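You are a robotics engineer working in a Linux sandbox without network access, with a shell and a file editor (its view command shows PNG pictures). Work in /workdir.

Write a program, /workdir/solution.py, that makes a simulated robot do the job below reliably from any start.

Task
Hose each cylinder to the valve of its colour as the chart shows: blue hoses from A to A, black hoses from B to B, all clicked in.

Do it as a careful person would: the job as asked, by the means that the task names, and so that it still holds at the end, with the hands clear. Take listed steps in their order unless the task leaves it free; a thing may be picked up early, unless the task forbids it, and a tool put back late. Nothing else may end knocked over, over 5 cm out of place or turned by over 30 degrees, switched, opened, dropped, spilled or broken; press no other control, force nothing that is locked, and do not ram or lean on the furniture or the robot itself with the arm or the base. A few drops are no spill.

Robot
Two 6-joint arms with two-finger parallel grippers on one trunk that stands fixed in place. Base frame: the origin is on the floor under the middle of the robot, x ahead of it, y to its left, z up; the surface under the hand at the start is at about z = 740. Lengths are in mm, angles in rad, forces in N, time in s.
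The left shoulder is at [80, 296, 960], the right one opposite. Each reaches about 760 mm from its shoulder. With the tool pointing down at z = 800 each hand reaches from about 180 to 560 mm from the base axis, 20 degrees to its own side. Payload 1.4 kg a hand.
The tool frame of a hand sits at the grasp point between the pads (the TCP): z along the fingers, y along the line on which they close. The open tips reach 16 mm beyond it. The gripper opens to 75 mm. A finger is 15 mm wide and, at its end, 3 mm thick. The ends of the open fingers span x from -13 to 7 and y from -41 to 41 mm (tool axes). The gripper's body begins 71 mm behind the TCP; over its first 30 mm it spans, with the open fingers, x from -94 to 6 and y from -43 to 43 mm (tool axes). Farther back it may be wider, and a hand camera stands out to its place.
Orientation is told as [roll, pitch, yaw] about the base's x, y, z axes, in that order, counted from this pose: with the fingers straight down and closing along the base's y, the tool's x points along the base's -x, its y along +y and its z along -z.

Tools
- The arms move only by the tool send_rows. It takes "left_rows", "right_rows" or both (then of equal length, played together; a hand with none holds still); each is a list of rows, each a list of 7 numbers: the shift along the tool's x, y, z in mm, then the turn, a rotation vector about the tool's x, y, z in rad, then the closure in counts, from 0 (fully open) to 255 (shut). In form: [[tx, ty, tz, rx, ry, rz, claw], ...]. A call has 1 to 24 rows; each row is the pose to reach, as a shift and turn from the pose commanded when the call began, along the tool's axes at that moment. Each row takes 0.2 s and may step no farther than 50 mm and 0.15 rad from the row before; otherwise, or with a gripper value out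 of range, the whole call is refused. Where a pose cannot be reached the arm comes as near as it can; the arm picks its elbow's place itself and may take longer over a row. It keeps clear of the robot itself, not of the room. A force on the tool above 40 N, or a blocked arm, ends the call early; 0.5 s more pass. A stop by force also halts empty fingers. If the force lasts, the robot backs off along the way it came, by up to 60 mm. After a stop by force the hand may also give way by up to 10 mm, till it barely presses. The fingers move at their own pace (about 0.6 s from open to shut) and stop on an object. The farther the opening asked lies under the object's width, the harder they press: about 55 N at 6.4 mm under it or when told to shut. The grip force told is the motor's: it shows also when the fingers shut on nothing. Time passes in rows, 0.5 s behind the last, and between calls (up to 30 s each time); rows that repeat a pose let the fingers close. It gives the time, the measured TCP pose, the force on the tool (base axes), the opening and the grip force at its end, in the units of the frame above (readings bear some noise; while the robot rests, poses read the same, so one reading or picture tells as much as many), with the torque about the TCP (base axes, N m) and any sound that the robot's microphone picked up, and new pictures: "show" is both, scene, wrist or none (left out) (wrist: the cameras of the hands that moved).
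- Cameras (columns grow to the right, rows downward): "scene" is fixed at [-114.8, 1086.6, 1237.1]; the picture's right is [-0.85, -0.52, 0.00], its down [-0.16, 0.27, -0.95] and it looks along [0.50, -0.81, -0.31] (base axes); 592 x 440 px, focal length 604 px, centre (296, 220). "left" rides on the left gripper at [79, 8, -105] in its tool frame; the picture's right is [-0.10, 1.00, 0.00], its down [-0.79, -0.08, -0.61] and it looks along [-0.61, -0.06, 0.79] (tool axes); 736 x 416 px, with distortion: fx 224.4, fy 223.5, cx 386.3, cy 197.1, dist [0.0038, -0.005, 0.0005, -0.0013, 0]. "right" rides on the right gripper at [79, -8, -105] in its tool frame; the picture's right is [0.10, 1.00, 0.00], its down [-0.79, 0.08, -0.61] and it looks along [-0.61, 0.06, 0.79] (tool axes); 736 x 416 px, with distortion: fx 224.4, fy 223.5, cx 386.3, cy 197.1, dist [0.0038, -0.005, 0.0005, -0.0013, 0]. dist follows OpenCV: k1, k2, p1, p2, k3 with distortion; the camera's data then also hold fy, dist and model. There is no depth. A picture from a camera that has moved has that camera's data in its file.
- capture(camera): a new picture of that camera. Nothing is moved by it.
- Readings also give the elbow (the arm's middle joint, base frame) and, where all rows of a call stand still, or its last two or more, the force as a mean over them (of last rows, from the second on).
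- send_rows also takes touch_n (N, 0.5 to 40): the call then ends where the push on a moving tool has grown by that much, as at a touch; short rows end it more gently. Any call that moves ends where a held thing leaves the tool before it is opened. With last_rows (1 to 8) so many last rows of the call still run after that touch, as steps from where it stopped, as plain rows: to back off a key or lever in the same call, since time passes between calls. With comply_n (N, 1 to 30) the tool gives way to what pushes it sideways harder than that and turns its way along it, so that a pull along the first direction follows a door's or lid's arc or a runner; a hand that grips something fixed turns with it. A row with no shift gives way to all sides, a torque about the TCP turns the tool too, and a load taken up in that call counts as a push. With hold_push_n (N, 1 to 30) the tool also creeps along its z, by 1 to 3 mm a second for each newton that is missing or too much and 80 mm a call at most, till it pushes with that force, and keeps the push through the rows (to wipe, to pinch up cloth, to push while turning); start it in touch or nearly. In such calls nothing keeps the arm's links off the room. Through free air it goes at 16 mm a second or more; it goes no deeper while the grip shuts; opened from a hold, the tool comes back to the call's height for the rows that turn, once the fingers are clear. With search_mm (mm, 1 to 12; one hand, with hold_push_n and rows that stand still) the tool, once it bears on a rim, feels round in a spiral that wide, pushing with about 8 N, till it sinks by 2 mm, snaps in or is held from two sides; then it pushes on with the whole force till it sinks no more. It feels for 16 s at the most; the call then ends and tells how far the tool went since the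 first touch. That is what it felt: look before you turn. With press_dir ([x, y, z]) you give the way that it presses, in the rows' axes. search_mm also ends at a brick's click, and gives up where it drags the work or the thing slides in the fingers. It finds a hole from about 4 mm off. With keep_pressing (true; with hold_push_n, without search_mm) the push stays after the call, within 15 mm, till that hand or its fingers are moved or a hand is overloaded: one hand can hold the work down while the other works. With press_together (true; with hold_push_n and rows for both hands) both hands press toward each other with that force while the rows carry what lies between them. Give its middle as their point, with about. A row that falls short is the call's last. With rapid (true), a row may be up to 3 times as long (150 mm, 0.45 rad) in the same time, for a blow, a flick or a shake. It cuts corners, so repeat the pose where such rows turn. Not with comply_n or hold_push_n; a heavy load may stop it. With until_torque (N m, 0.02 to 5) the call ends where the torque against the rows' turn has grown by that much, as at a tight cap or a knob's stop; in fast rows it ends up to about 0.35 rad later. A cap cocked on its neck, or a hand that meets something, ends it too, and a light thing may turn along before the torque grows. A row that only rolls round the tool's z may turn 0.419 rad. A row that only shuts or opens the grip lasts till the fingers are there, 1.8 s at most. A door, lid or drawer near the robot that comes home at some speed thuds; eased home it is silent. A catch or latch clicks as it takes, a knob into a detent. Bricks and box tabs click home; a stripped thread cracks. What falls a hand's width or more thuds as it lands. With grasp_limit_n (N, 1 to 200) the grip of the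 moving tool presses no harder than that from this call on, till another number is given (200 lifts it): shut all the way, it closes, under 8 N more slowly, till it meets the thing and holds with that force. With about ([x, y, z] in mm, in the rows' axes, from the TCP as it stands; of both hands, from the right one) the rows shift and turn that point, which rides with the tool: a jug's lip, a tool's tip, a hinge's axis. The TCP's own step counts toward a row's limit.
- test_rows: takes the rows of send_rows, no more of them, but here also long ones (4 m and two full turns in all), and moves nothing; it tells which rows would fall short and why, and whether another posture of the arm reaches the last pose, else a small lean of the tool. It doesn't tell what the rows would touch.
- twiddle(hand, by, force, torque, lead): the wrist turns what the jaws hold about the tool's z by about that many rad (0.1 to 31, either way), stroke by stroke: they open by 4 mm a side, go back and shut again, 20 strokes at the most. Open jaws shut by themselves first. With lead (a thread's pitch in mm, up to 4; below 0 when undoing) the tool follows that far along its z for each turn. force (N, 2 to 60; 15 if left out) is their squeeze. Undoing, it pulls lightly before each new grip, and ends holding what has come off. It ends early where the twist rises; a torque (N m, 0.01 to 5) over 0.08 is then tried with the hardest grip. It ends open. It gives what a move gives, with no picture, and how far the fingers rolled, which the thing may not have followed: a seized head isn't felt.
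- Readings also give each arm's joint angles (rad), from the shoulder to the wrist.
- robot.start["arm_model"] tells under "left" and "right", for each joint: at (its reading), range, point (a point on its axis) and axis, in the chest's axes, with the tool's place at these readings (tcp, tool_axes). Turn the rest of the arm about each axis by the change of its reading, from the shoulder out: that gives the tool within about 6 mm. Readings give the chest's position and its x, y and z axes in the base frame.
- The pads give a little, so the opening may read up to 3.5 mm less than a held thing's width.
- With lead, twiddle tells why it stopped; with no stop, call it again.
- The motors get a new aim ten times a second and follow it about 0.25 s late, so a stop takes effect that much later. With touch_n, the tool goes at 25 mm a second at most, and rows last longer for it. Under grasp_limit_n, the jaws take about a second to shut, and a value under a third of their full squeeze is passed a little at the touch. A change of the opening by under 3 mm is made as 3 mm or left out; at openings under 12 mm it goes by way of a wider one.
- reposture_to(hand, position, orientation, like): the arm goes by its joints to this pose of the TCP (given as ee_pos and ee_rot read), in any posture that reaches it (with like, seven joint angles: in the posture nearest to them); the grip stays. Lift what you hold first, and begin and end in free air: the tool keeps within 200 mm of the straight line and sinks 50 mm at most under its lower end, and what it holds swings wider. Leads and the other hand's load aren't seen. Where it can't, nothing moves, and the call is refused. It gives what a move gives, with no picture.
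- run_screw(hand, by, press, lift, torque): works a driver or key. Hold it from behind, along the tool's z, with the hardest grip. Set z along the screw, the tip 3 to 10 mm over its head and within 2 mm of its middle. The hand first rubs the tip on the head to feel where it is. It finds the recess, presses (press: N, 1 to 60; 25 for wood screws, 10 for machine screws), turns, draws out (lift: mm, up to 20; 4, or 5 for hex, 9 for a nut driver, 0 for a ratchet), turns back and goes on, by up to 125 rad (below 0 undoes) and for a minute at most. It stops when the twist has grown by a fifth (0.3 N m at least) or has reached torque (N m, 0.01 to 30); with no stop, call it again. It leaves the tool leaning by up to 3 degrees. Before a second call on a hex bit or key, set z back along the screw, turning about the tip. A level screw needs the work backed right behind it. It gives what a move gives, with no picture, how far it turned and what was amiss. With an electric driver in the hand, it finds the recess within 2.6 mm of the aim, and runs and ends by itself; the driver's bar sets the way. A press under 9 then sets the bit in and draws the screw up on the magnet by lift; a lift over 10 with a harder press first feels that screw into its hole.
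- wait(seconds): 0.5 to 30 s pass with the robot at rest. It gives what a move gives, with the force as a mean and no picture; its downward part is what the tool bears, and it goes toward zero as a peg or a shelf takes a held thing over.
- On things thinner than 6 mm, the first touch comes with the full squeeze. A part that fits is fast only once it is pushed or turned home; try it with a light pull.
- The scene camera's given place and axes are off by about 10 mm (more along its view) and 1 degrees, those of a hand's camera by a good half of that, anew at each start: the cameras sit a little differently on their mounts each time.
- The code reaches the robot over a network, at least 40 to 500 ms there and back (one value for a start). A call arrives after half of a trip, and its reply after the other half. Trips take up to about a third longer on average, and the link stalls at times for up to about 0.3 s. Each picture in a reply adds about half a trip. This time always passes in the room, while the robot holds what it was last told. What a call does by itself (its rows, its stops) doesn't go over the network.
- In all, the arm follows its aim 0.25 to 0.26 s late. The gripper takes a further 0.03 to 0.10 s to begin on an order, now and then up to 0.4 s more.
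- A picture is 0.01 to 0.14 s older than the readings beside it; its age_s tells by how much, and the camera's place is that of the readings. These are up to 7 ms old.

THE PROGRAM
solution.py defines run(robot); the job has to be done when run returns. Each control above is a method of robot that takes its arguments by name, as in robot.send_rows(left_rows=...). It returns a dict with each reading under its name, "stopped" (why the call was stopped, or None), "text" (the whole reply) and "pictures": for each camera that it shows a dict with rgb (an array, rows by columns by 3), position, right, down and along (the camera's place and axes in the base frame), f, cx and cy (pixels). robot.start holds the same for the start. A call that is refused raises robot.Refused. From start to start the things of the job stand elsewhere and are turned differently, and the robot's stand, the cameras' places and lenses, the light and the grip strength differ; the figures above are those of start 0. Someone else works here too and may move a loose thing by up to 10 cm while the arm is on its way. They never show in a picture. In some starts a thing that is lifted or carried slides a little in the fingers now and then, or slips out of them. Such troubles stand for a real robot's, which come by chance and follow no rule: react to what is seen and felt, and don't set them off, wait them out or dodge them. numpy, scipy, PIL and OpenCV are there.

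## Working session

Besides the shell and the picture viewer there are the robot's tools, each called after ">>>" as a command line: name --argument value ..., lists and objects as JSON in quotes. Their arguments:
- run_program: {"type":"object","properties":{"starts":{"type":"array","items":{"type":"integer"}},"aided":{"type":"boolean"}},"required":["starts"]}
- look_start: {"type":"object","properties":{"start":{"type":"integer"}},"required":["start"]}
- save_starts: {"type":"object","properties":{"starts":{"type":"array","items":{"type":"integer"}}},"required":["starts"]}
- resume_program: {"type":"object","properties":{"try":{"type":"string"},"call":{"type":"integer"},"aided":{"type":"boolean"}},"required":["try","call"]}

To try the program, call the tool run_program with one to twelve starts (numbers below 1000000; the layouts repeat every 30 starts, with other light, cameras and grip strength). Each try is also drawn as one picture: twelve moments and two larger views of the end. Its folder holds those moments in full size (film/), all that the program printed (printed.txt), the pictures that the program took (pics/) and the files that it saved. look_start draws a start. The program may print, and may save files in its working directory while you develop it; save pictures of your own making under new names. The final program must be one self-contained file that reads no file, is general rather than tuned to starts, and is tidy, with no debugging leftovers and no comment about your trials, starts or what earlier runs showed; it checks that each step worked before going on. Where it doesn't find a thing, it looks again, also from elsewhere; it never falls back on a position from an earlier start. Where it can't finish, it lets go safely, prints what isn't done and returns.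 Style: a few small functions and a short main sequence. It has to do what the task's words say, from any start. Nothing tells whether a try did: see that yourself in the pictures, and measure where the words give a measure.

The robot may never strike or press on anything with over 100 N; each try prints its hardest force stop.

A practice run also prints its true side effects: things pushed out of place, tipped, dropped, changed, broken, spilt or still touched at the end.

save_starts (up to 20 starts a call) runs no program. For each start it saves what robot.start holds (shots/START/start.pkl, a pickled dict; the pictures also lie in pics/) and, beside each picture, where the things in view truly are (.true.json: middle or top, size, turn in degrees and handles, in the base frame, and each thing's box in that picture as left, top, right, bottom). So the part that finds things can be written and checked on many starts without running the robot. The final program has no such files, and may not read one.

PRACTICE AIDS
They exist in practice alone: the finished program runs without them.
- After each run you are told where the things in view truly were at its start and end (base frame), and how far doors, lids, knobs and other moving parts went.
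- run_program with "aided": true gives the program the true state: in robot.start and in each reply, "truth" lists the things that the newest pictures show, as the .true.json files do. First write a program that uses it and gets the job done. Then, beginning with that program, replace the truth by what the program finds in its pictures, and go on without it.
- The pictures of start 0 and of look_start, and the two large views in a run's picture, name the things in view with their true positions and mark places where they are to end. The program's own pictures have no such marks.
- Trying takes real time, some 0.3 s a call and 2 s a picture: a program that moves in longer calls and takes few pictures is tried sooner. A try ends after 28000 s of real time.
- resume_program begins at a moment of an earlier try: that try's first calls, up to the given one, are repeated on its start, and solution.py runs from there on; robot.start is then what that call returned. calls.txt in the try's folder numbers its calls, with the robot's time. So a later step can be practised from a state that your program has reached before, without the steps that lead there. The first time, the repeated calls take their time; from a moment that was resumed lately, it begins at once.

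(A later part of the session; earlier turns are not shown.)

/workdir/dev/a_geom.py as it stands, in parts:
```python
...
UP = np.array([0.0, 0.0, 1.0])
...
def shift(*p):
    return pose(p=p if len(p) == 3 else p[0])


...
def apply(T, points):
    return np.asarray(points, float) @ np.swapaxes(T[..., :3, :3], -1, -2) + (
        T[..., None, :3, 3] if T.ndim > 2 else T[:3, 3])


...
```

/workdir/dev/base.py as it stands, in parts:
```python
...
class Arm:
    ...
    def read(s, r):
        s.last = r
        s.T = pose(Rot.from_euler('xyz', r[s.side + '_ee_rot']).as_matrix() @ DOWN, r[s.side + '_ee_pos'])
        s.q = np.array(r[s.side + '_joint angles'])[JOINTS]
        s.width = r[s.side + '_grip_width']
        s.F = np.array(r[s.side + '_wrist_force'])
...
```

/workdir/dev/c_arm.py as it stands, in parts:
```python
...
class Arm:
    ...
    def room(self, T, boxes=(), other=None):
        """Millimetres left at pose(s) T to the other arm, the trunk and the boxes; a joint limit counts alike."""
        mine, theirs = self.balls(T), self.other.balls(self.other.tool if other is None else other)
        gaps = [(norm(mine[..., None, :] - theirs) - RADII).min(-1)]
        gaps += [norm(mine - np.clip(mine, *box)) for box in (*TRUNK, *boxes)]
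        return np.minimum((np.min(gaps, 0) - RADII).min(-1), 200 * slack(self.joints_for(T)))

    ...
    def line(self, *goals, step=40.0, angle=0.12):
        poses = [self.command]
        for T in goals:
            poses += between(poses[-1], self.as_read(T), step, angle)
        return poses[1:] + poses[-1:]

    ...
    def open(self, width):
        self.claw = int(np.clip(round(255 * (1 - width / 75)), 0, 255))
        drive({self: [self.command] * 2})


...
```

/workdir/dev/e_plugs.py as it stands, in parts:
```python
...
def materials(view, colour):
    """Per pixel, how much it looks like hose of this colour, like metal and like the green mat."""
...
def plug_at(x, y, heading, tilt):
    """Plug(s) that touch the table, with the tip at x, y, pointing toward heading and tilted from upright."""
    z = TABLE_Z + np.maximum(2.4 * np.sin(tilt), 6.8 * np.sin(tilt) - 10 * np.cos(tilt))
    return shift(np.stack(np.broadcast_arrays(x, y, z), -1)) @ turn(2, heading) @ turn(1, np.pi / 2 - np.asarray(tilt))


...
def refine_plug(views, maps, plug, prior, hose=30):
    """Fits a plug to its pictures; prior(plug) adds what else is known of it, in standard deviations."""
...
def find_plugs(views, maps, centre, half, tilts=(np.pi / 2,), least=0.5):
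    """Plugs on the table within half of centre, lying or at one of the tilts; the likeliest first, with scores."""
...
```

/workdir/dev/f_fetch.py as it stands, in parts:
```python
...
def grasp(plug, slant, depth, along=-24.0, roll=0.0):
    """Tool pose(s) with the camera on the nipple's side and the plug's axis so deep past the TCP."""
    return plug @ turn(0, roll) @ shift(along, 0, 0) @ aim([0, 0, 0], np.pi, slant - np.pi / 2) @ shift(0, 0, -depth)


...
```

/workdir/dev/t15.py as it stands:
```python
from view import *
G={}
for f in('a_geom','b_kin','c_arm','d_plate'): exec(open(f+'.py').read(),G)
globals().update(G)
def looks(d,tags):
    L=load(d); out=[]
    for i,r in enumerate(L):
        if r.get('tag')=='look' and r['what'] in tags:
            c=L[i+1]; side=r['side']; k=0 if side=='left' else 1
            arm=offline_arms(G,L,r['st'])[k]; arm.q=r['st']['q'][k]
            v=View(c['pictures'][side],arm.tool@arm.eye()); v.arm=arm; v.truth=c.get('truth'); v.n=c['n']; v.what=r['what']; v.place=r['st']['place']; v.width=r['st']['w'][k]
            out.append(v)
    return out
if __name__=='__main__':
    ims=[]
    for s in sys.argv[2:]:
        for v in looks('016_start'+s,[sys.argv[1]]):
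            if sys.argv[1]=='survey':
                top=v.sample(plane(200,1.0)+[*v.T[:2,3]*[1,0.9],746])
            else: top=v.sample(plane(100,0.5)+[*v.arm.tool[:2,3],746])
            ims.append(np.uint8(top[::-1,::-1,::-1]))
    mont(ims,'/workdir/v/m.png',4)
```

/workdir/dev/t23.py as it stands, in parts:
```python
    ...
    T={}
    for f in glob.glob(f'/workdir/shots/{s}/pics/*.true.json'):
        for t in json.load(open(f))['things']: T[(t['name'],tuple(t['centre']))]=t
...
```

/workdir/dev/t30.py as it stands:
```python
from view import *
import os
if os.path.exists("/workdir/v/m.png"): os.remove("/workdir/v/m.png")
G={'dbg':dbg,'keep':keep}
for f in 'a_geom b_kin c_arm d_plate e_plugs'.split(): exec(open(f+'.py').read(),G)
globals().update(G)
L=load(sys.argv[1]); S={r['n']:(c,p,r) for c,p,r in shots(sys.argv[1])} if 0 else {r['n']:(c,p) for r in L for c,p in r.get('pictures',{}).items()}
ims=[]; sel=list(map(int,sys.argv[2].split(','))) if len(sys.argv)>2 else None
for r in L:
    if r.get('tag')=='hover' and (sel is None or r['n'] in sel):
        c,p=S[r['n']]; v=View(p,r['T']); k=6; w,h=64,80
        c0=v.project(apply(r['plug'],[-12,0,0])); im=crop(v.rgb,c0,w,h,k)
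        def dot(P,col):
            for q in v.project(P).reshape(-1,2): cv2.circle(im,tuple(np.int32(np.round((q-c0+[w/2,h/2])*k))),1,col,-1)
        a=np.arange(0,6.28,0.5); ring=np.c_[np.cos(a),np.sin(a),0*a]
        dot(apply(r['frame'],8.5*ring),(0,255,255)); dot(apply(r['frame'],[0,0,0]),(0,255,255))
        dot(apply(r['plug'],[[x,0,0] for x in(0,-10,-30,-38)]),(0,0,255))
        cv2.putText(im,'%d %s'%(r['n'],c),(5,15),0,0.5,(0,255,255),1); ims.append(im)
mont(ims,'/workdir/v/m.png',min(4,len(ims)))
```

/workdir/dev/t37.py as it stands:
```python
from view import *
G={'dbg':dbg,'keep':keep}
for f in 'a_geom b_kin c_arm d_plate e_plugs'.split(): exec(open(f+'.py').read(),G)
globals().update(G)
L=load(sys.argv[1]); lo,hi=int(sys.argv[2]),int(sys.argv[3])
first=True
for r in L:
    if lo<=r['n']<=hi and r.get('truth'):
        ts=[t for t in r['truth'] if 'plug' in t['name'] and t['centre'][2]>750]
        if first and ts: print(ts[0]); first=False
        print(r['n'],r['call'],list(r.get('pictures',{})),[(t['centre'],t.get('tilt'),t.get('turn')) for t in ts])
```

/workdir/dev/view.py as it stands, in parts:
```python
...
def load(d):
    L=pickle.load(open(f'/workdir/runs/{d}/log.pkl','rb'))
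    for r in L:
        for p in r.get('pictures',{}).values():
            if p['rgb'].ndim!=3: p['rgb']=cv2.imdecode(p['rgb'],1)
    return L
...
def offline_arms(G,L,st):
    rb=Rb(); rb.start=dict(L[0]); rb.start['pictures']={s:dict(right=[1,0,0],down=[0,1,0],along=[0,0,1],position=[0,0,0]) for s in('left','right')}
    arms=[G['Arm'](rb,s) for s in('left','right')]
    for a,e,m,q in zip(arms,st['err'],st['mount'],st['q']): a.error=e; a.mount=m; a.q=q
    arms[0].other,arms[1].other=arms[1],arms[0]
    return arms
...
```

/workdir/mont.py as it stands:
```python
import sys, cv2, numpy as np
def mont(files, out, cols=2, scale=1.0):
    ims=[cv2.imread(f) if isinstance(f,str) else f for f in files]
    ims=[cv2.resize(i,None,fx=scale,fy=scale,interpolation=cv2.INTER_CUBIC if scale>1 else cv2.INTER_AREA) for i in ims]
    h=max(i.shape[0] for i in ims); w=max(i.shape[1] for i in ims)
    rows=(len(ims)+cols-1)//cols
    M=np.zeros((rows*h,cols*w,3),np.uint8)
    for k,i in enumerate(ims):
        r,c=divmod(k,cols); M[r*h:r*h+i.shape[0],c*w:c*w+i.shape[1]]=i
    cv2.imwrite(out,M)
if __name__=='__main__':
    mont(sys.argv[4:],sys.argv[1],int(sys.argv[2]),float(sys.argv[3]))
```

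```bash
cd /workdir/dev; cat t19.py; cat > t39.py <<'E'
from t19 import *
import re
def stands(d):
    A=looks(d,['stand']); L=load(d); sp=[r for r in L if r.get('what')=='stand']; R={r['n']:r for r in L if 'call' in r}
    return [(A[i:i+3],sp[i]['spot'],'blue' if A[i].arm.side=='right' else 'black',R[sp[i+2]['n']+1]) for i in range(0,len(A)-2,3)]
for d in sys.argv[1:]:
    for V,spot,col,r in stands(d):
        M=[materials(v,col) for v in V]; arm=V[0].arm
        p0=find_plugs(V,M,spot,45,np.radians([5,15,25,35]),0.55)[0][1]
        t=min([t for t in r['truth'] if 'plug' in t['name'] and 750<t['centre'][2]<786],key=lambda t:t['centre'][2]); out=[]
        for sg in (0.01,0.03,0.2):
            def prior(plug):
                lifted = plug[2, 3] - plug_at(0, 0, 0, np.arccos(-plug[2, 0]))[2, 3]
                return [lifted / 0.6, (arm.sign * plug[1, 0] - np.radians(11)) / sg]
            p=p0
            for _ in range(2): p=refine_plug(V,M,p,prior,40)
            ax=np.degrees(p[:2,0]); out.append('ax %5.1f ay %5.1f dc %s'%(ax[0],ax[1]*arm.sign,(np.array(t['centre'])-apply(p,[-19,0,0])).round(0)))
        print(d[-2:],'true tilt',t['tilt'],'-> ay %4.1f |'%np.sqrt(max(t['tilt']**2-ax[0]**2,0)),' | '.join(out))
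E
python3 t39.py 042_start{32,36,39,43}
```

```text
from t15 import *
import time
exec(open('e_plugs.py').read(),G); globals().update(G)
def overlay(v,plug,w=96,h=128,k=2):
    c=v.project(apply(plug,[-30,0,0])); im=crop(v.rgb,c,w,h,k)
    side=unit(np.cross(plug[:3,0],plug[:3,3]-v.T[:3,3]))
    for u,r in((0,0),(-10,7),(-30,7),(-38,5.5),(-55,3)):
        for sg in(-1,1):
            p=(v.project(plug[:3,3]+u*plug[:3,0]+sg*r*side)-c+[w/2,h/2])*k
            cv2.circle(im,(int(p[0]*16),int(p[1]*16)),16,(0,0,255),-1,cv2.LINE_AA,4)
    return im
def ht(p): return np.degrees([np.arctan2(p[1,0],p[0,0]),np.arccos(-p[2,0])]).round(1)
if __name__=='__main__':
  ims=[]
  for s in('32','36','39','43','57'):
    A=looks('028_start'+s,['stand'])
    for V,col in((A[:4],'blue'),(A[4:],'black')):
        t=[t for t in V[0].truth if 'plug' in t['name'] and 750<t['centre'][2]<770 and abs(t['centre'][1])<100][0]
        M=[materials(v,col) for v in V]
        F3=find_plugs(V[:3],M,[V[0].place[0]-160,0],90,np.radians([20,35,50,65]),0.4)
        o=[]
        for idx in([0,1,2,3],[1,2],[0,3],[3]):
            p=F3[0][1]; t0=time.time()
            for _ in range(2): p=refine_plug([V[i] for i in idx],[M[i] for i in idx],p,on_table)
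            if len(idx)==4: ims+=[overlay(v,p) for v in V]; p0=p; o+=[p[:3,3].round(1),ht(p)]
            else: o+=['|',(p-p0)[:3,3].round(1),ht(p)[1]]
        print(s,col[:3],t['tilt'],[round(f[0],2) for f in F3[:3]],*o)
  mont(ims,'/workdir/v/m.png',8)
32 true tilt 14 -> ay 10.5 | ax  -8.3 ay  10.8 dc [ 4. -3. -2.] | ax  -8.8 ay   9.5 dc [ 4. -4. -2.] | ax  -9.2 ay   6.2 dc [ 4. -5. -1.]
32 true tilt 8 -> ay  5.0 | ax  -4.7 ay  10.8 dc [ 4.  0. -2.] | ax  -4.9 ay   8.5 dc [ 4. -0. -2.] | ax  -6.2 ay   0.3 dc [ 5. -4. -1.]
32 true tilt 7 -> ay  6.6 | ax  -2.3 ay  10.8 dc [ 5. -3. -1.] | ax  -2.5 ay   9.1 dc [ 5. -3. -1.] | ax  -2.3 ay   3.6 dc [ 5. -6. -0.]
32 true tilt 8 -> ay  5.4 | ax  -4.4 ay  10.7 dc [ 5. -1. -1.] | ax  -4.9 ay   7.6 dc [ 5. -2. -1.] | ax  -5.9 ay   0.2 dc [ 5. -5. -1.]
32 true tilt 11 -> ay  6.4 | ax  -8.0 ay  10.7 dc [ 5. -1. -2.] | ax  -8.4 ay   7.5 dc [ 5. -2. -2.] | ax  -8.9 ay   0.6 dc [ 5. -4. -2.]
32 true tilt 10 -> ay  9.5 | ax  -0.8 ay  11.0 dc [ 0. -2. -1.] | ax  -0.8 ay  11.1 dc [ 0. -2. -1.] | ax  -3.1 ay  10.2 dc [ 1. -2. -2.]
36 true tilt 14 -> ay 10.8 | ax   9.1 ay  10.7 dc [-6.  6. -1.] | ax   9.1 ay   8.7 dc [-6.  5. -1.] | ax   8.9 ay   4.4 dc [-6.  3. -1.]
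36 true tilt 14 -> ay  9.2 | ax  11.2 ay  10.6 dc [-7.  8. -3.] | ax  10.7 ay   6.7 dc [-7.  6. -2.] | ax  10.5 ay   1.5 dc [-7.  4. -2.]
36 true tilt 15 -> ay  9.5 | ax  12.4 ay  10.6 dc [-7.  8. -2.] | ax  12.2 ay   4.4 dc [-7.  5. -2.] | ax  11.6 ay   0.1 dc [-7.  4. -2.]
36 true tilt 10 -> ay  6.7 | ax   7.8 ay  10.6 dc [-7.  9. -2.] | ax   7.9 ay   1.6 dc [-7.  5. -1.] | ax   7.4 ay  -1.3 dc [-7.  4. -1.]
36 true tilt 14 -> ay  9.4 | ax  11.1 ay  10.6 dc [-7.  8. -3.] | ax  10.7 ay   5.3 dc [-7.  6. -2.] | ax  10.4 ay   1.5 dc [-7.  4. -2.]
36 true tilt 7 -> ay  5.9 | ax   4.3 ay  10.7 dc [-7.  7. -2.] | ax   4.2 ay   7.1 dc [-7.  6. -1.] | ax   3.8 ay   0.6 dc [-6.  3. -1.]
39 true tilt 14 -> ay  8.5 | ax  11.1 ay  10.6 dc [ 4. -2. -2.] | ax  10.9 ay   7.4 dc [ 4. -3. -1.] | ax  11.1 ay   4.3 dc [ 4. -5. -1.]
39 true tilt 16 -> ay  8.2 | ax  13.0 ay  10.6 dc [ 5. -1. -2.] | ax  13.5 ay   6.6 dc [ 5. -2. -1.] | ax  13.8 ay   2.8 dc [ 5. -4. -1.]
39 true tilt 14 -> ay  6.2 | ax  12.4 ay  10.6 dc [ 4. -1. -1.] | ax  12.7 ay   6.0 dc [ 4. -3. -1.] | ax  12.5 ay   1.9 dc [ 4. -5. -1.]
39 true tilt 14 -> ay  6.7 | ax  12.2 ay  10.6 dc [ 4. -1. -2.] | ax  11.9 ay   5.3 dc [ 4. -3. -2.] | ax  12.3 ay   2.7 dc [ 4. -4. -1.]
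39 true tilt 14 -> ay  8.3 | ax  11.2 ay  10.6 dc [ 4. -1. -2.] | ax  11.2 ay   6.4 dc [ 4. -3. -2.] | ax  11.2 ay   2.7 dc [ 4. -4. -1.]
39 true tilt 3 -> ay  3.0 | ax  -0.9 ay  10.7 dc [ 4.  0. -1.] | ax  -0.4 ay   5.7 dc [ 4. -1. -1.] | ax   0.2 ay  -1.4 dc [ 3. -4. -1.]
43 true tilt 15 -> ay 11.0 | ax  10.3 ay  10.8 dc [11.  5. -1.] | ax  10.1 ay   8.5 dc [12.  4. -1.] | ax  10.1 ay   5.3 dc [11.  3. -1.]
43 true tilt 15 -> ay  6.2 | ax  13.2 ay  10.6 dc [11.  7. -1.] | ax  13.5 ay   6.9 dc [11.  6. -1.] | ax  13.7 ay   2.7 dc [11.  4. -1.]
43 true tilt 13 -> ay  9.9 | ax   9.1 ay  10.6 dc [10.  7. -2.] | ax   9.0 ay   6.0 dc [10.  5. -2.] | ax   8.5 ay   2.0 dc [11.  3. -1.]
43 true tilt 15 -> ay  8.1 | ax  12.5 ay  10.6 dc [10.  8. -2.] | ax  12.5 ay   5.8 dc [11.  6. -2.] | ax  12.6 ay   1.6 dc [10.  4. -1.]
43 true tilt 15 -> ay  9.3 | ax  11.7 ay  10.6 dc [10.  7. -2.] | ax  11.6 ay   7.5 dc [11.  6. -2.] | ax  11.8 ay   3.7 dc [10.  4. -1.]
43 true tilt 6 -> ay  5.7 | ax   2.2 ay  10.7 dc [11.  7. -1.] | ax   1.9 ay   5.7 dc [11.  5. -1.] | ax   1.8 ay   2.2 dc [11.  4. -0.]
```

```bash
cd /workdir/dev; python3 t37.py 041_start39 120 142 | cut -c1-150 | grep -v capture; python3 t30.py 041_start39 123,129,137,159
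```

```text
{'name': 'black hose plug', 'centre': [445.0, -126.0, 812.0], 'size': [15.0, 13.0, 38.0], 'yaw': 178.0, 'tilt': 17, 'foot_top_z': [792.0, 832.0]}
120 send_rows [] [([445.0, -126.0, 812.0], 17, None), ([500.0, 41.0, 794.0], 6, None)]
121 send_rows [] [([445.0, -125.0, 801.0], 17, None), ([500.0, 41.0, 794.0], 6, None)]
122 send_rows [] [([442.0, -127.0, 796.0], 18, None), ([500.0, 41.0, 794.0], 6, None)]
124 send_rows [] [([442.0, -127.0, 796.0], 18, None), ([500.0, 41.0, 794.0], 6, None)]
126 send_rows [] [([444.0, -131.0, 796.0], 18, None), ([500.0, 41.0, 794.0], 6, None)]
128 send_rows [] [([444.0, -134.0, 795.0], 18, None), ([500.0, 41.0, 794.0], 6, None)]
130 send_rows [] [([444.0, -135.0, 795.0], 18, None), ([500.0, 41.0, 794.0], 6, None)]
132 send_rows [] [([444.0, -135.0, 795.0], 18, None), ([500.0, 41.0, 794.0], 6, None)]
134 send_rows [] [([444.0, -135.0, 795.0], 18, None), ([500.0, 41.0, 794.0], 6, None)]
136 send_rows [] [([444.0, -135.0, 795.0], 18, None), ([500.0, 41.0, 794.0], 6, None)]
138 send_rows [] [([444.0, -139.0, 793.0], 3, None), ([500.0, 41.0, 794.0], 6, None)]
139 send_rows [] [([444.0, -139.0, 793.0], 4, None), ([500.0, 41.0, 794.0], 6, None)]
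140 send_rows [] [([443.0, -136.0, 807.0], 7, None), ([500.0, 41.0, 794.0], 6, None)]
141 send_rows [] [([448.0, -125.0, 796.0], 18, None), ([500.0, 41.0, 794.0], 6, None)]
142 send_rows [] [([449.0, -125.0, 796.0], 19, None), ([500.0, 41.0, 794.0], 6, None)]
```

View /workdir/v/m.png

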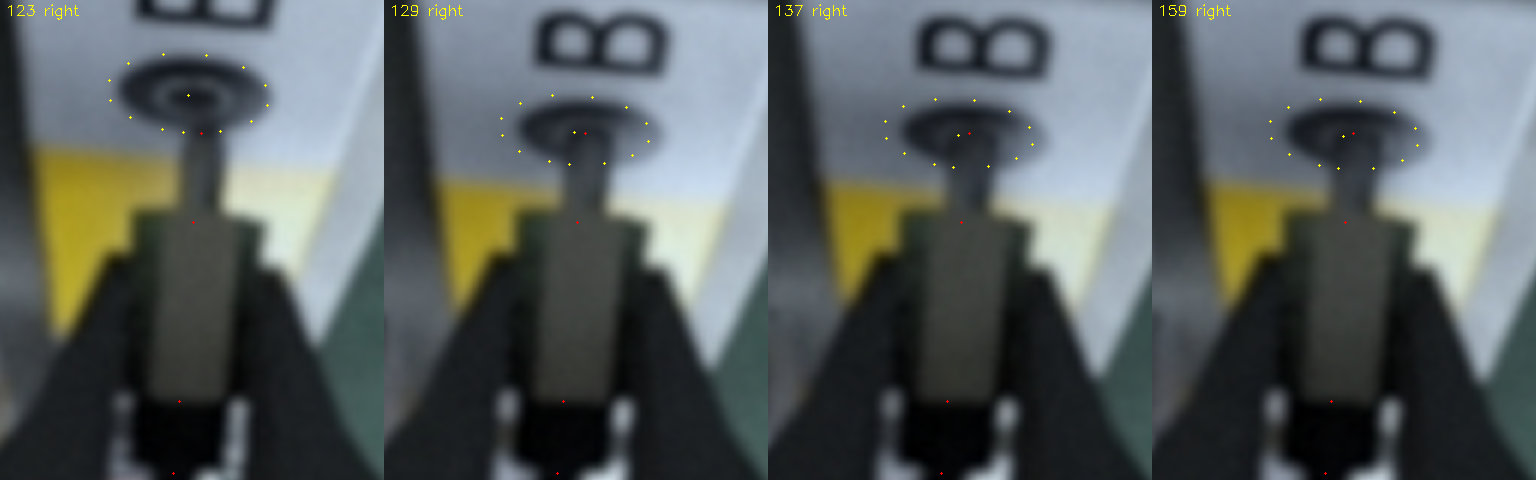

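```bash
cd /workdir/dev; python3 t37.py 041_start36 103 130 | cut -c1-150 | grep -v capture | sed 's/, None//g; s/send_rows ...//; s/\.0//g' | sed -n '1,3p;12,30p'; python3 t37.py 041_start36 149 160 | cut -c1-150 | grep -v capture | sed 's/, None//g; s/send_rows ...//; s/\.0//g' | tail -12; echo; python3 t37.py 041_start32 117 125 | cut -c1-150 | grep -v capture | sed 's/, None//g; s/send_rows ...//; s/\.0//g' | tail -9;  python3 t37.py 041_start32 237 245 | cut -c1-110 | grep -v capture | sed 's/, None//g; s/send_rows ...//; s/\.0//g' | tail -9
```

```text
{'name': 'black hose plug', 'centre': [397, -74, 810], 'size': [15, 13, 38], 'yaw': 178, 'tilt': 16, 'foot_top_z': [790, 830]}
104 [([397, -74, 810], 16), ([450, 90, 794], 9)]
105 [([397, -73, 801], 16), ([450, 90, 794], 9)]
121 [([394, -89, 793], 2), ([450, 90, 793], 10)]
122 [([394, -89, 793], 2), ([450, 89, 793], 13)]
123 [([394, -89, 793], 2), ([450, 89, 793], 14)]
124 [([394, -89, 793], 2), ([450, 90, 793], 8)]
125 [([394, -89, 793], 2), ([450, 90, 792], 9)]
126 [([394, -89, 793], 2), ([450, 88, 792], 18)]
127 [([394, -89, 793], 2), ([450, 88, 792], 19)]
128 [([394, -89, 793], 2), ([450, 90, 794], 8)]
129 [([394, -89, 793], 2), ([450, 90, 792], 8)]
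130 [([394, -89, 793], 2), ([450, 90, 793], 8)]
149 [([394, -90, 793], 2), ([450, 88, 794], 16)]
150 [([394, -90, 793], 2), ([450, 86, 793], 23)]
151 [([394, -90, 793], 2), ([450, 85, 793], 28)]
152 [([394, -90, 793], 2), ([450, 83, 792], 35)]
153 [([394, -90, 793], 2), ([450, 84, 793], 28)]
154 [([394, -90, 793], 2), ([450, 84, 793], 29)]
155 [([394, -90, 793], 2), ([450, 81, 792], 39)]
156 [([394, -90, 793], 2), ([450, 79, 790], 50)]
157 [([394, -90, 793], 2), ([450, 82, 792], 37)]
158 [([394, -90, 793], 2), ([450, 82, 792], 37)]
159 [([394, -90, 793], 2), ([450, 82, 793], 37)]
160 [([394, -90, 793], 2), ([448, 80, 807], 48)]

117 [([344, -139, 793], 3), ([400, 41, 794], 7)]
118 [([344, -139, 793], 3), ([400, 41, 792], 7)]
119 [([344, -139, 793], 3), ([400, 40, 792], 10)]
120 [([344, -139, 793], 3), ([400, 40, 792], 10)]
121 [([344, -139, 793], 3), ([400, 42, 792], 4)]
122 [([344, -139, 793], 3), ([400, 42, 788], 4)]
123 [([344, -139, 793], 3), ([400, 42, 788], 4)]
124 [([344, -139, 787], 3), ([400, 42, 788], 4)]
125 [([344, -139, 787], 3), ([400, 42, 788], 4)]
237 [([399, -43, 794], 6), ([456, 94, 794], 2), ([344, -139, 788], 
238 [([399, -43, 794], 6), ([456, 94, 787], 3), ([344, -139, 788], 
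239 [([399, -43, 794], 6), ([456, 94, 788], 3), ([344, -139, 788], 
240 [([399, -44, 791], 5), ([456, 94, 788], 3), ([344, -139, 788], 
241 [([399, -43, 791], 8), ([456, 94, 788], 3), ([344, -139, 788], 
242 [([399, -43, 791], 8), ([456, 94, 788], 3), ([344, -139, 788], 
243 [([400, -44, 792], 3), ([456, 94, 788], 3), ([344, -139, 788], 
244 [([400, -45, 787], 1), ([456, 94, 788], 3), ([344, -139, 788], 
245 [([400, -45, 787], 1), ([456, 94, 788], 3), ([344, -139, 788], 
```

```bash
cd /workdir/dev; ls ../shots | head -50 | tr '\n' ' '; ls ../shots/12 ../shots/12/pics; head -c 900 ../shots/12/pics/000_scene.true.json; cat t33.py t35.py | head -50
```

```text
0 1 10 11 12 13 14 15 16 17 18 19 2 20 21 22 23 24 25 26 27 28 29 3 4 5 6 7 8 9 ../shots/12:
pics
start.pkl

../shots/12/pics:
000_left.json
000_left.png
000_left.true.json
000_right.json
000_right.png
000_right.true.json
000_scene.json
000_scene.png
000_scene.true.json
{"time_s": 0.0, "things": [{"name": "blue air hose", "centre": [444.0, 543.0, 746.0], "corners": [[427.0, 460.0, 748.0], [492.0, 585.0, 747.0], [454.0, 608.0, 743.0], [384.0, 484.0, 747.0]], "top_z": 749.0, "box": [229, 114, 249, 151]}, {"name": "blue hose plug", "centre": [376.0, 469.0, 747.0], "size": [15.0, 13.0, 38.0], "yaw": -26.0, "tilt": 90, "foot_top_z": [740.0, 753.0], "box": [232, 151, 237, 161]}, {"name": "blue hose plug", "centre": [418.0, 446.0, 747.0], "size": [15.0, 13.0, 38.0], "yaw": -31.0, "tilt": 87, "foot_top_z": [739.0, 755.0], "box": [246, 149, 251, 160]}, {"name": "blue air hose", "centre": [448.0, 510.0, 749.0], "corners": [[474.0, 437.0, 746.0], [487.0, 440.0, 748.0], [443.0, 574.0, 746.0], [407.0, 560.0, 753.0]], "top_z": 755.0, "box": [226, 125, 265, 148]}, {"name": "blue hose plug", "centre": [475.0, 421.0, 748.0], "size":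 [15.0, 13.0, 38.0], "yaw": -177.0, "tfrom view import *
import os
if os.path.exists("/workdir/v/m.png"): os.remove("/workdir/v/m.png")
G={'dbg':dbg,'keep':keep}
for f in 'a_geom b_kin c_arm d_plate e_plugs'.split(): exec(open(f+'.py').read(),G)
globals().update(G)
ims=[]
for d in sys.argv[1:]:
  L=load(d); c=[r for r in L if r.get('tag')=='cal'][0]; st=c['st']
  for i,s in enumerate(('left','right')):
    P=[r['pictures'][s] for r in L if r['n']<=c['n'] and s in r.get('pictures',{})]
    eye=twist(st['err'][i][6:])@st['mount'][i]; v=View(P[0],eye); mx=np.percentile([p['rgb'].max(-1) for p in P],85,0).astype(np.float32)
    z,y=np.meshgrid(np.arange(24,-12,-0.25),np.arange(-55,55.1,0.25),indexing='ij')
    top=v.sample(np.stack([0*z+7,y,z],-1),mx); g=np.gradient(np.log(top+5),axis=1)
    rows=(z[:,0]<12)&(z[:,0]>-4); a=y[0][(-g[rows]*(y[0]<-36)).argmax(1)]; b=y[0][(g[rows]*(y[0]>36)).argmax(1)]
    col=top[:,abs(abs(y[0]-np.median(a+b)/2)-39.5)<0.6].mean(1); tipz=z[(-np.gradient(np.log(col+5))).argmax(),0]
    print(d,s,len(P),'lat %.2f±%.2f half %.2f tipz %.2f'%(np.mean(a+b)/2,np.std(a+b)/2,np.mean(b-a)/2,tipz),st['mount'][i][:3,3].round(),st['err'][i][6:9].round(1),round(P[0]['f']))
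    ims.append(cv2.cvtColor(np.uint8(top),cv2.COLOR_GRAY2BGR))
mont(ims,'/workdir/v/m.png',2)
from view import *
import json
G={'dbg':dbg,'keep':keep}
for f in 'a_geom b_kin c_arm d_plate'.split(): exec(open(f+'.py').read(),G)
globals().update(G)
o=[]
for s in range(30):
    S=pickle.load(open(f'/workdir/shots/{s}/start.pkl','rb')); p=S['pictures']['scene']
    v=View(p,pose(np.transpose([p[k] for k in('right','down','along')]),p['position']))
    T=json.load(open(glob.glob(f'/workdir/shots/{s}/pics/*scene.true.json')[0])); T=T['things'] if isinstance(T,dict) else T
    # correct the scene camera by the true plugs
    P=[t for t in T if 'plug' in t['name'] and 'box' in t]; px=np.array([[(t['box'][0]+t['box'][2])/2,(t['box'][1]+t['box'][3])/2] for t in P]); d=np.median(px-0.5-v.project(np.array([t['centre'] for t in P])),0)
    g=plane(250,2.0)+[450,30,778]; top=sample(v.rgb,v.project(g)+d)
    red=(top[...,0]>1.8*top[...,1])&(top[...,0]>90)
    n,lab,st,c=cv2.connectedComponentsWithStats(np.uint8(red)); C=[g[int(y),int(x)][:2] for (x,y),a in zip(c[1:],st[1:,4]) if a>40]
    C=[c for c in C]; 
    o.append('%d:%s'%(s,[c.astype(int).tolist() for c in sorted(C,key=lambda c:c[0])[:2]]))
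print(*o,sep='  ')
```

```bash
cd /workdir/dev; cat > t40.py <<'E'
from view import *
import json
ims=[]
for s in range(30):
    im=np.full((270,200,3),255,np.uint8); seen=[]
    P=lambda p:(int((p[0]-130)*0.3),int(135-p[1]*0.21))
    P=lambda p:(int((p[0]-50)*0.22),int(140-p[1]*0.21))
    for x in(300,400,500,600,700): cv2.line(im,P([x,700]),P([x,-700]),(225,225,225),1)
    for y in(-600,-300,0,300,600): cv2.line(im,P([100,y]),P([900,y]),(225,225,225),1)
    for f in glob.glob(f'/workdir/shots/{s}/pics/*.true.json'):
        for t in json.load(open(f))['things']:
            if (t['name'],t['centre']) in seen: continue
            seen.append((t['name'],t['centre']))
            col=(255,0,0) if 'blue' in t['name'] else (0,0,0) if 'black' in t['name'] else (0,160,0)
            if 'plug' in t['name']: cv2.circle(im,P(t['centre']),2,(0,0,255),-1)
            elif 'corners' in t: cv2.polylines(im,[np.array([P(c) for c in t['corners']])],True,col,1)
            else: cv2.putText(im,t['name'][:8],P(t['centre']),0,0.3,col)
    cv2.putText(im,str(s),(2,14),0,0.5,(0,0,200)); ims.append(im[:,:170])
mont(ims,'/workdir/v/m.png',10)
E
python3 t40.py
```

```text
(no output)
```

View /workdir/v/m.png

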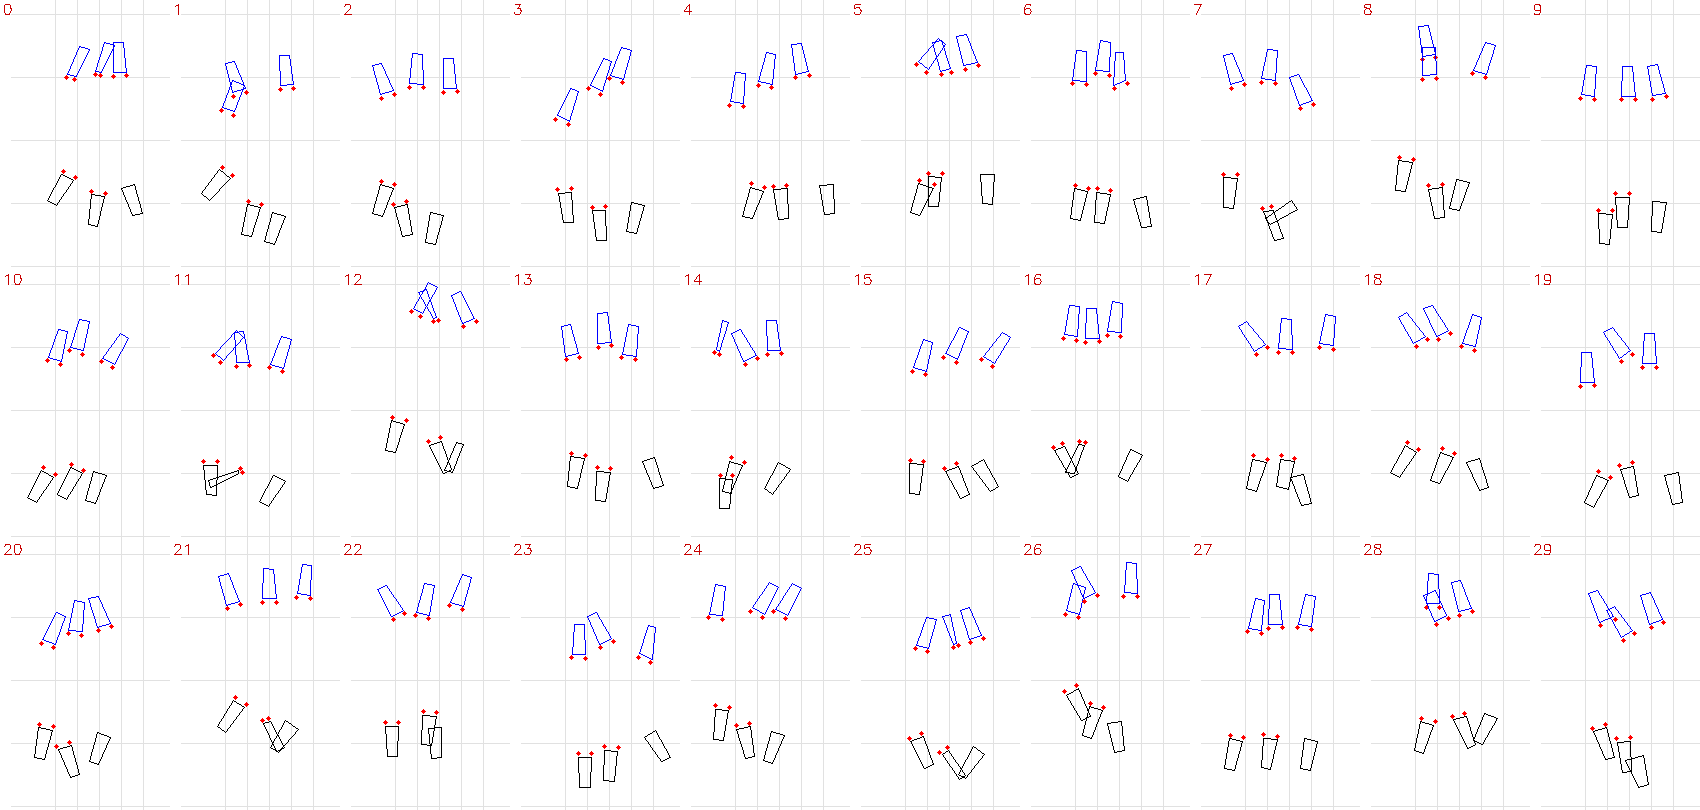

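```bash
cd /workdir/dev; grep -v 'colours\|plan\|STEP' ../runs/041_start42/notes.txt | cut -c1-150 | sed -n '1,75p'
```

```text
[43 76s] plate [489.773 131.4   777.967   0.017] 0.97 17 [np.float64(0.2421875), np.float64(1.4609375)]
[46 79s]   plug [392. 438. 747.] -120 score 0.87 free 0.75 seen 0.54 turn 0
[46 79s]   plug [352. 460. 747.] -115 score 0.87 free 1.00 seen 0.44 turn 0
[46 79s]   plug [598. 390. 747.] -68 score 0.85 free 0.98 seen 0.83 turn -165
[46 79s]   plug [460. 411. 747.] -91 score 0.71 free 0.28 seen 0.49 turn 10
[46 79s]   plug [494. 422. 747.] -48 score 0.67 free 0.18 seen 0.49 turn -5
[48 82s]   plug [393. 437. 747.] -120 score 0.91 free 0.97 seen 0.98 turn 175
[48 82s]   plug [352. 458. 747.] -115 score 0.91 free 1.00 seen 0.99 turn -170
[48 82s]   plug [602. 389. 747.] -65 score 0.91 free 1.00 seen 0.48 turn -5
[48 82s]   plug [658. 414. 747.] -65 score 0.89 free 1.00 seen 0.43 turn 5
[48 82s]   plug [461. 410. 747.] -85 score 0.79 free 0.32 seen 0.99 turn 165
[48 82s]   plug [496. 423. 747.] -42 score 0.76 free 0.27 seen 0.99 turn -119
[50 84s]   plug [606. 391. 747.] -65 score 0.95 free 1.00 seen 0.96 turn -165
[50 84s]   plug [663. 417. 747.] -65 score 0.93 free 1.00 seen 0.94 turn 170
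[50 84s]   plug [464. 411. 747.] -83 score 0.85 free 0.31 seen 0.72 turn 31
[50 84s]   plug [499. 425. 747.] -43 score 0.8 free 0.50 seen 0.36 turn -5
[58 95s] pinch left [557. 574. 756.] [0.9 3.1 2.1] 4.2 [2.2 0.9 0.6]
[66 107s]   plug [422. 349. 747.] -66 score 0.9 free 1.00 seen 0.65 turn -52
[66 107s]   plug [502. 378. 747.] -55 score 0.84 free 0.50 seen 0.63 turn 10
[66 107s]   plug [390. 435. 747.] -125 score 0.74 free 0.56 seen 0.58 turn 15
[66 107s]   plug [350. 458. 747.] -115 score 0.67 free 0.50 seen 0.89 turn -119
[68 110s]   plug [424. 348. 747.] -67 score 0.91 free 1.00 seen 0.99 turn -41
[68 110s]   plug [504. 378. 747.] -55 score 0.89 free 0.50 seen 0.99 turn -72
[68 110s]   plug [391. 434. 747.] -125 score 0.78 free 0.74 seen 0.99 turn 175
[68 110s]   plug [351. 456. 747.] -114 score 0.73 free 0.50 seen 0.99 turn -170
[68 110s]   plug [438. 401. 747.] -98 score 0.67 free 0.00 seen 0.96 turn 170
[68 110s]   plug [412. 456. 747.] 36 score 0.66 free 0.69 seen 0.01 turn 0
[70 112s]   plug [508. 377. 747.] -54 score 0.93 free 0.50 seen 0.80 turn -72
[70 112s]   plug [441. 400. 747.] -99 score 0.71 free 0.00 seen 0.77 turn 57
[79 125s] pinch left [417. 586. 756.] [1.8 1.5 6.1] 4.5 [-1.6 -1.5  0.9]
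[87 136s]   plug [487. 384. 747.] -35 score 0.87 free 0.35 seen 0.98 turn 155
[87 136s]   plug [446. 379. 747.] -43 score 0.75 free 0.00 seen 0.65 turn -88
[87 136s]   plug [421. 341. 747.] -78 score 0.74 free 0.50 seen 0.89 turn 134
[87 136s]   plug [341. 427. 747.] -161 score 0.66 free 0.57 seen 0.92 turn 175
[89 139s]   plug [487. 382. 747.] -38 score 0.92 free 0.55 seen 0.99 turn 160
[89 139s]   plug [448. 380. 747.] -36 score 0.76 free 0.49 seen 0.99 turn -206
[89 139s]   plug [421. 340. 747.] -82 score 0.75 free 0.50 seen 0.99 turn 155
[89 139s]   plug [341. 426. 747.] -160 score 0.75 free 0.51 seen 0.95 turn 165
[89 139s]   plug [422. 328. 747.] -48 score 0.75 free 0.35 seen 0.99 turn -160
[89 139s]   plug [336. 457. 747.] -102 score 0.7 free 0.25 seen 0.99 turn -160
[91 142s]   plug [491. 383. 747.] -36 score 0.98 free 0.92 seen 0.81 turn -201
[91 142s]   plug [451. 379. 747.] -37 score 0.76 free 0.00 seen 0.02 turn 0
[100 154s] pinch left [474. 519. 756.] [1.7 0.7 2.4] 5.2 [-1.  -0.6 -0.4]
[108 167s]   plug [319. 559. 747.] 135 score 0.91 free 0.70 seen 0.88 turn -129
[108 167s]   plug [469. 386. 747.] -32 score 0.78 free 0.05 seen 0.99 turn 160
[108 167s]   plug [460. 377. 747.] -93 score 0.75 free 0.50 seen 0.75 turn 46
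[108 167s]   plug [296. 458. 747.] 148 score 0.74 free 0.00 seen 0.92 turn 180
[116 179s] pick left [317. 557. 747.] miss [-0.4 -0.2 -1.5] 13.6 [-1.1 -0.5  0.9]
[129 208s]   standing [(0.75, [337.0, 9.0, 741.0]), (0.7, [330.0, -11.0, 741.0]), (0.69, [338.0, 37.0, 741.0])]
[129 208s]    T ([385, 38, 788], 2) ([330, -23, 755], 37) ([441, 372, 749], 87) ([435, 330, 760], 91)
[139 223s] take right [330.4   8.2 735.1] axis [-0.129 -0.202 -0.971] miss [ 4.64 -3.96 -1.23  0.02  0.02  0.01] 4.9
[141 226s] MISHAP the fingers missed the free plug
[152 249s]   standing []
[152 249s]    T ([383, 37, 789], 2) ([427, -48, 759], 52) ([441, 372, 749], 87) ([435, 330, 760], 91)
[152 249s] MISHAP the free plug was not seen
[163 272s]   standing []
[163 272s]    T ([384, 37, 789], 2) ([427, -48, 759], 51) ([441, 372, 749], 87) ([435, 330, 760], 91)
[163 272s] MISHAP the free plug was not seen
[172 299s]   plug [445. 373. 747.] -13 score 0.67 free 0.26 seen 0.81 turn -31
[174 302s]   plug [424. 332. 747.] -25 score 0.75 free 0.50 seen 0.51 turn -5
[174 302s]   plug [446. 373. 747.] -14 score 0.68 free 0.28 seen 0.91 turn -201
[174 302s]   plug [446. 332. 747.] -40 score 0.67 free 0.00 seen 0.81 turn -0
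[181 312s] pinch left [300. 472. 756.] [ 5.1 -4.9  8. ] 0.0 [-0.7 -1.8  6.2]
[188 320s]   plug [424. 330. 747.] -24 score 0.73 free 0.55 seen 0.51 turn -10
[188 320s]   plug [297. 419. 747.] 163 score 0.69 free 0.58 seen 0.51 turn -36
[188 320s]   plug [320. 389. 747.] -74 score 0.69 free 0.19 seen 0.29 turn 31
[188 320s]   plug [447. 332. 747.] -44 score 0.67 free 0.47 seen 0.81 turn -10
[188 320s]   plug [446. 372. 747.] -14 score 0.67 free 0.27 seen 0.83 turn -134
[195 333s] pinch left [295. 460. 756.] [-5.1 -9.7  6.4] 4.2 [-4.3  0.1 12.7]
[203 347s]   plug [337. 469. 747.] -154 score 0.81 free 0.86 seen 0.33 turn 41
[203 347s]   plug [365. 474. 747.] -2 score 0.76 free 0.75 seen 0.98 turn 160
[203 347s]   plug [446. 373. 747.] -15 score 0.74 free 0.00 seen 0.85 turn -211
[203 347s]   plug [302. 417. 747.] -164 score 0.66 free 0.23 seen 0.70 turn 21
[205 350s]   plug [332. 467. 747.] -151 score 0.85 free 0.75 seen 0.35 turn 36
[205 350s]   plug [367. 473. 747.] -4 score 0.77 free 0.75 seen 0.30 turn 62
```

```bash
cd /workdir/dev; cat > t41.py <<'E'
from view import *
G={'dbg':dbg,'keep':keep}
for f in 'a_geom b_kin c_arm d_plate e_plugs f_fetch'.split(): exec(open(f+'.py').read(),G)
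globals().update(G)
L=load('041_start42'); st=[r for r in L if r.get('tag')=='cal'][0]['st']; arms=offline_arms(G,L,st)
for a in arms: a.error=a.error*0
arm=arms[0]; H=np.arange(-180,180,10)
def rng(ok):
    s=''; 
    for i,h in enumerate(H):
        if ok[i] and not ok[i-1]: s+='%d:'%h
        if ok[i] and not ok[(i+1)%len(H)]: s+='%d '%h
    return s or ('all' if ok.all() else '-')
for sl,rolls in ((53,[0]),(53,[-.15,0,.15]),(60,[-.15,0,.15])):
  S=np.radians(sl); print('slant',sl,rolls)
  for y in (500,400,300,200,100,0):
    row=[]
    for x in (200,260,320,400,480,560,620):
        ok=np.zeros(len(H),bool)
        for roll in rolls:
            P=plug_at(x,y,np.radians(H),np.pi/2); down=grasp(P,S,16,-19,roll)
            poses=np.stack([shift(22*UP-55*P[:,:3,0])@down,shift(22*UP)@down,down],1)
            ok|=arm.room(poses,[]).min(1)>6
        row.append('%-20s'%rng(ok))
    print('%3d'%y,*row)
E
python3 t41.py
```

```text
slant 53 [0]
500 -160 -90:-40 100:    -80:-40 90:170       -70:-20 80:150       -70:-20 80:130       -60:-30 80:110       -50:-40 80:90        -40:-40 80:80       
400 -100 100:            -70 80:              -110:-50 60:150      -90:-30 60:120       -80:-40 70:100       -60:-50 70:90        -50:-50 70:70       
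300 -100 100:            -80 80:              -140:-60 60:140      -110:-50 50:110      -90:-50 50:90        -80:-60 60:80        -70:-60 60:70       
200 -100 100:            -80 80:              -150:-60 60:110      -120:-60 30:90       -100:-70 40:80       -90:-70 50:60        -70:-70 50:50       
100 -100 160:            -170:-90 80:80       -150:-80 60:70       -130:-80 30:70       -110:-80 30:60       -90:-80 40:50        -80:-80 40:40       
  0 -180:-110            -160:-110            -150:-100            -130:-100 30:40      -110:-90 20:40       -90:-90 30:30        -                   
slant 53 [-0.15, 0, 0.15]
500 -150 -100:-30 100:   -180 -90:-30 90:     -80:-20 80:160       -70:-20 80:130       -60:-30 80:120       -50:-40 80:100       -50:-40 80:90       
400 -90 100:             -70 80:              -110:-50 60:150      -100:-30 60:130      -80:-40 70:110       -70:-40 70:90        -60:-50 70:80       
300 -100 100:            -80 80:              -140:-60 60:140      -120:-50 50:120      -100:-50 50:100      -80:-60 60:80        -70:-60 60:70       
200 -100 100:            -80 80:              -150:-60 60:110      -130:-60 30:100      -110:-70 40:80       -90:-70 40:70        -80:-70 50:60       
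100 -100 150:            -180:-90 80:90       -160:-80 60:80       -130:-80 20:70       -120:-80 30:60       -100:-80 40:50       -90:-80 40:50       
  0 -180:-110            -170:-100            -150:-100            -130:-100 20:50      -120:-90 20:40       -100:-90 30:40       30:30               
slant 60 [-0.15, 0, 0.15]
500 -40 100:             -160 -110:-30 90:    -90:-20 80:170       -80:-20 80:140       -70:-30 80:120       -60:-40 80:100       -50:-40 80:90       
400 -90 100:             -70 80:              -180 -130:-50 60:    -110:-30 70:140      -90:-40 70:120       -70:-50 70:100       -60:-50 70:80       
300 -100 100:            -80 80:              -50 50:              -130:-50 50:130      -110:-50 50:110      -90:-60 60:90        -70:-60 60:70       
200 -100 100:            -80 80:              -180:-60 50:130      -140:-70 30:110      -120:-70 40:90       -100:-70 50:70       -80:-70 50:60       
100 -100 100:            -90 80:110 160:      -170:-80 50:90       -140:-80 20:80       -120:-80 30:70       -100:-80 40:60       -90:-80 40:50       
  0 -110 170:            -180:-110            -160:-100 60:60      -140:-100 10:60      -120:-90 20:50       -100:-90 30:40       30:30               
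```

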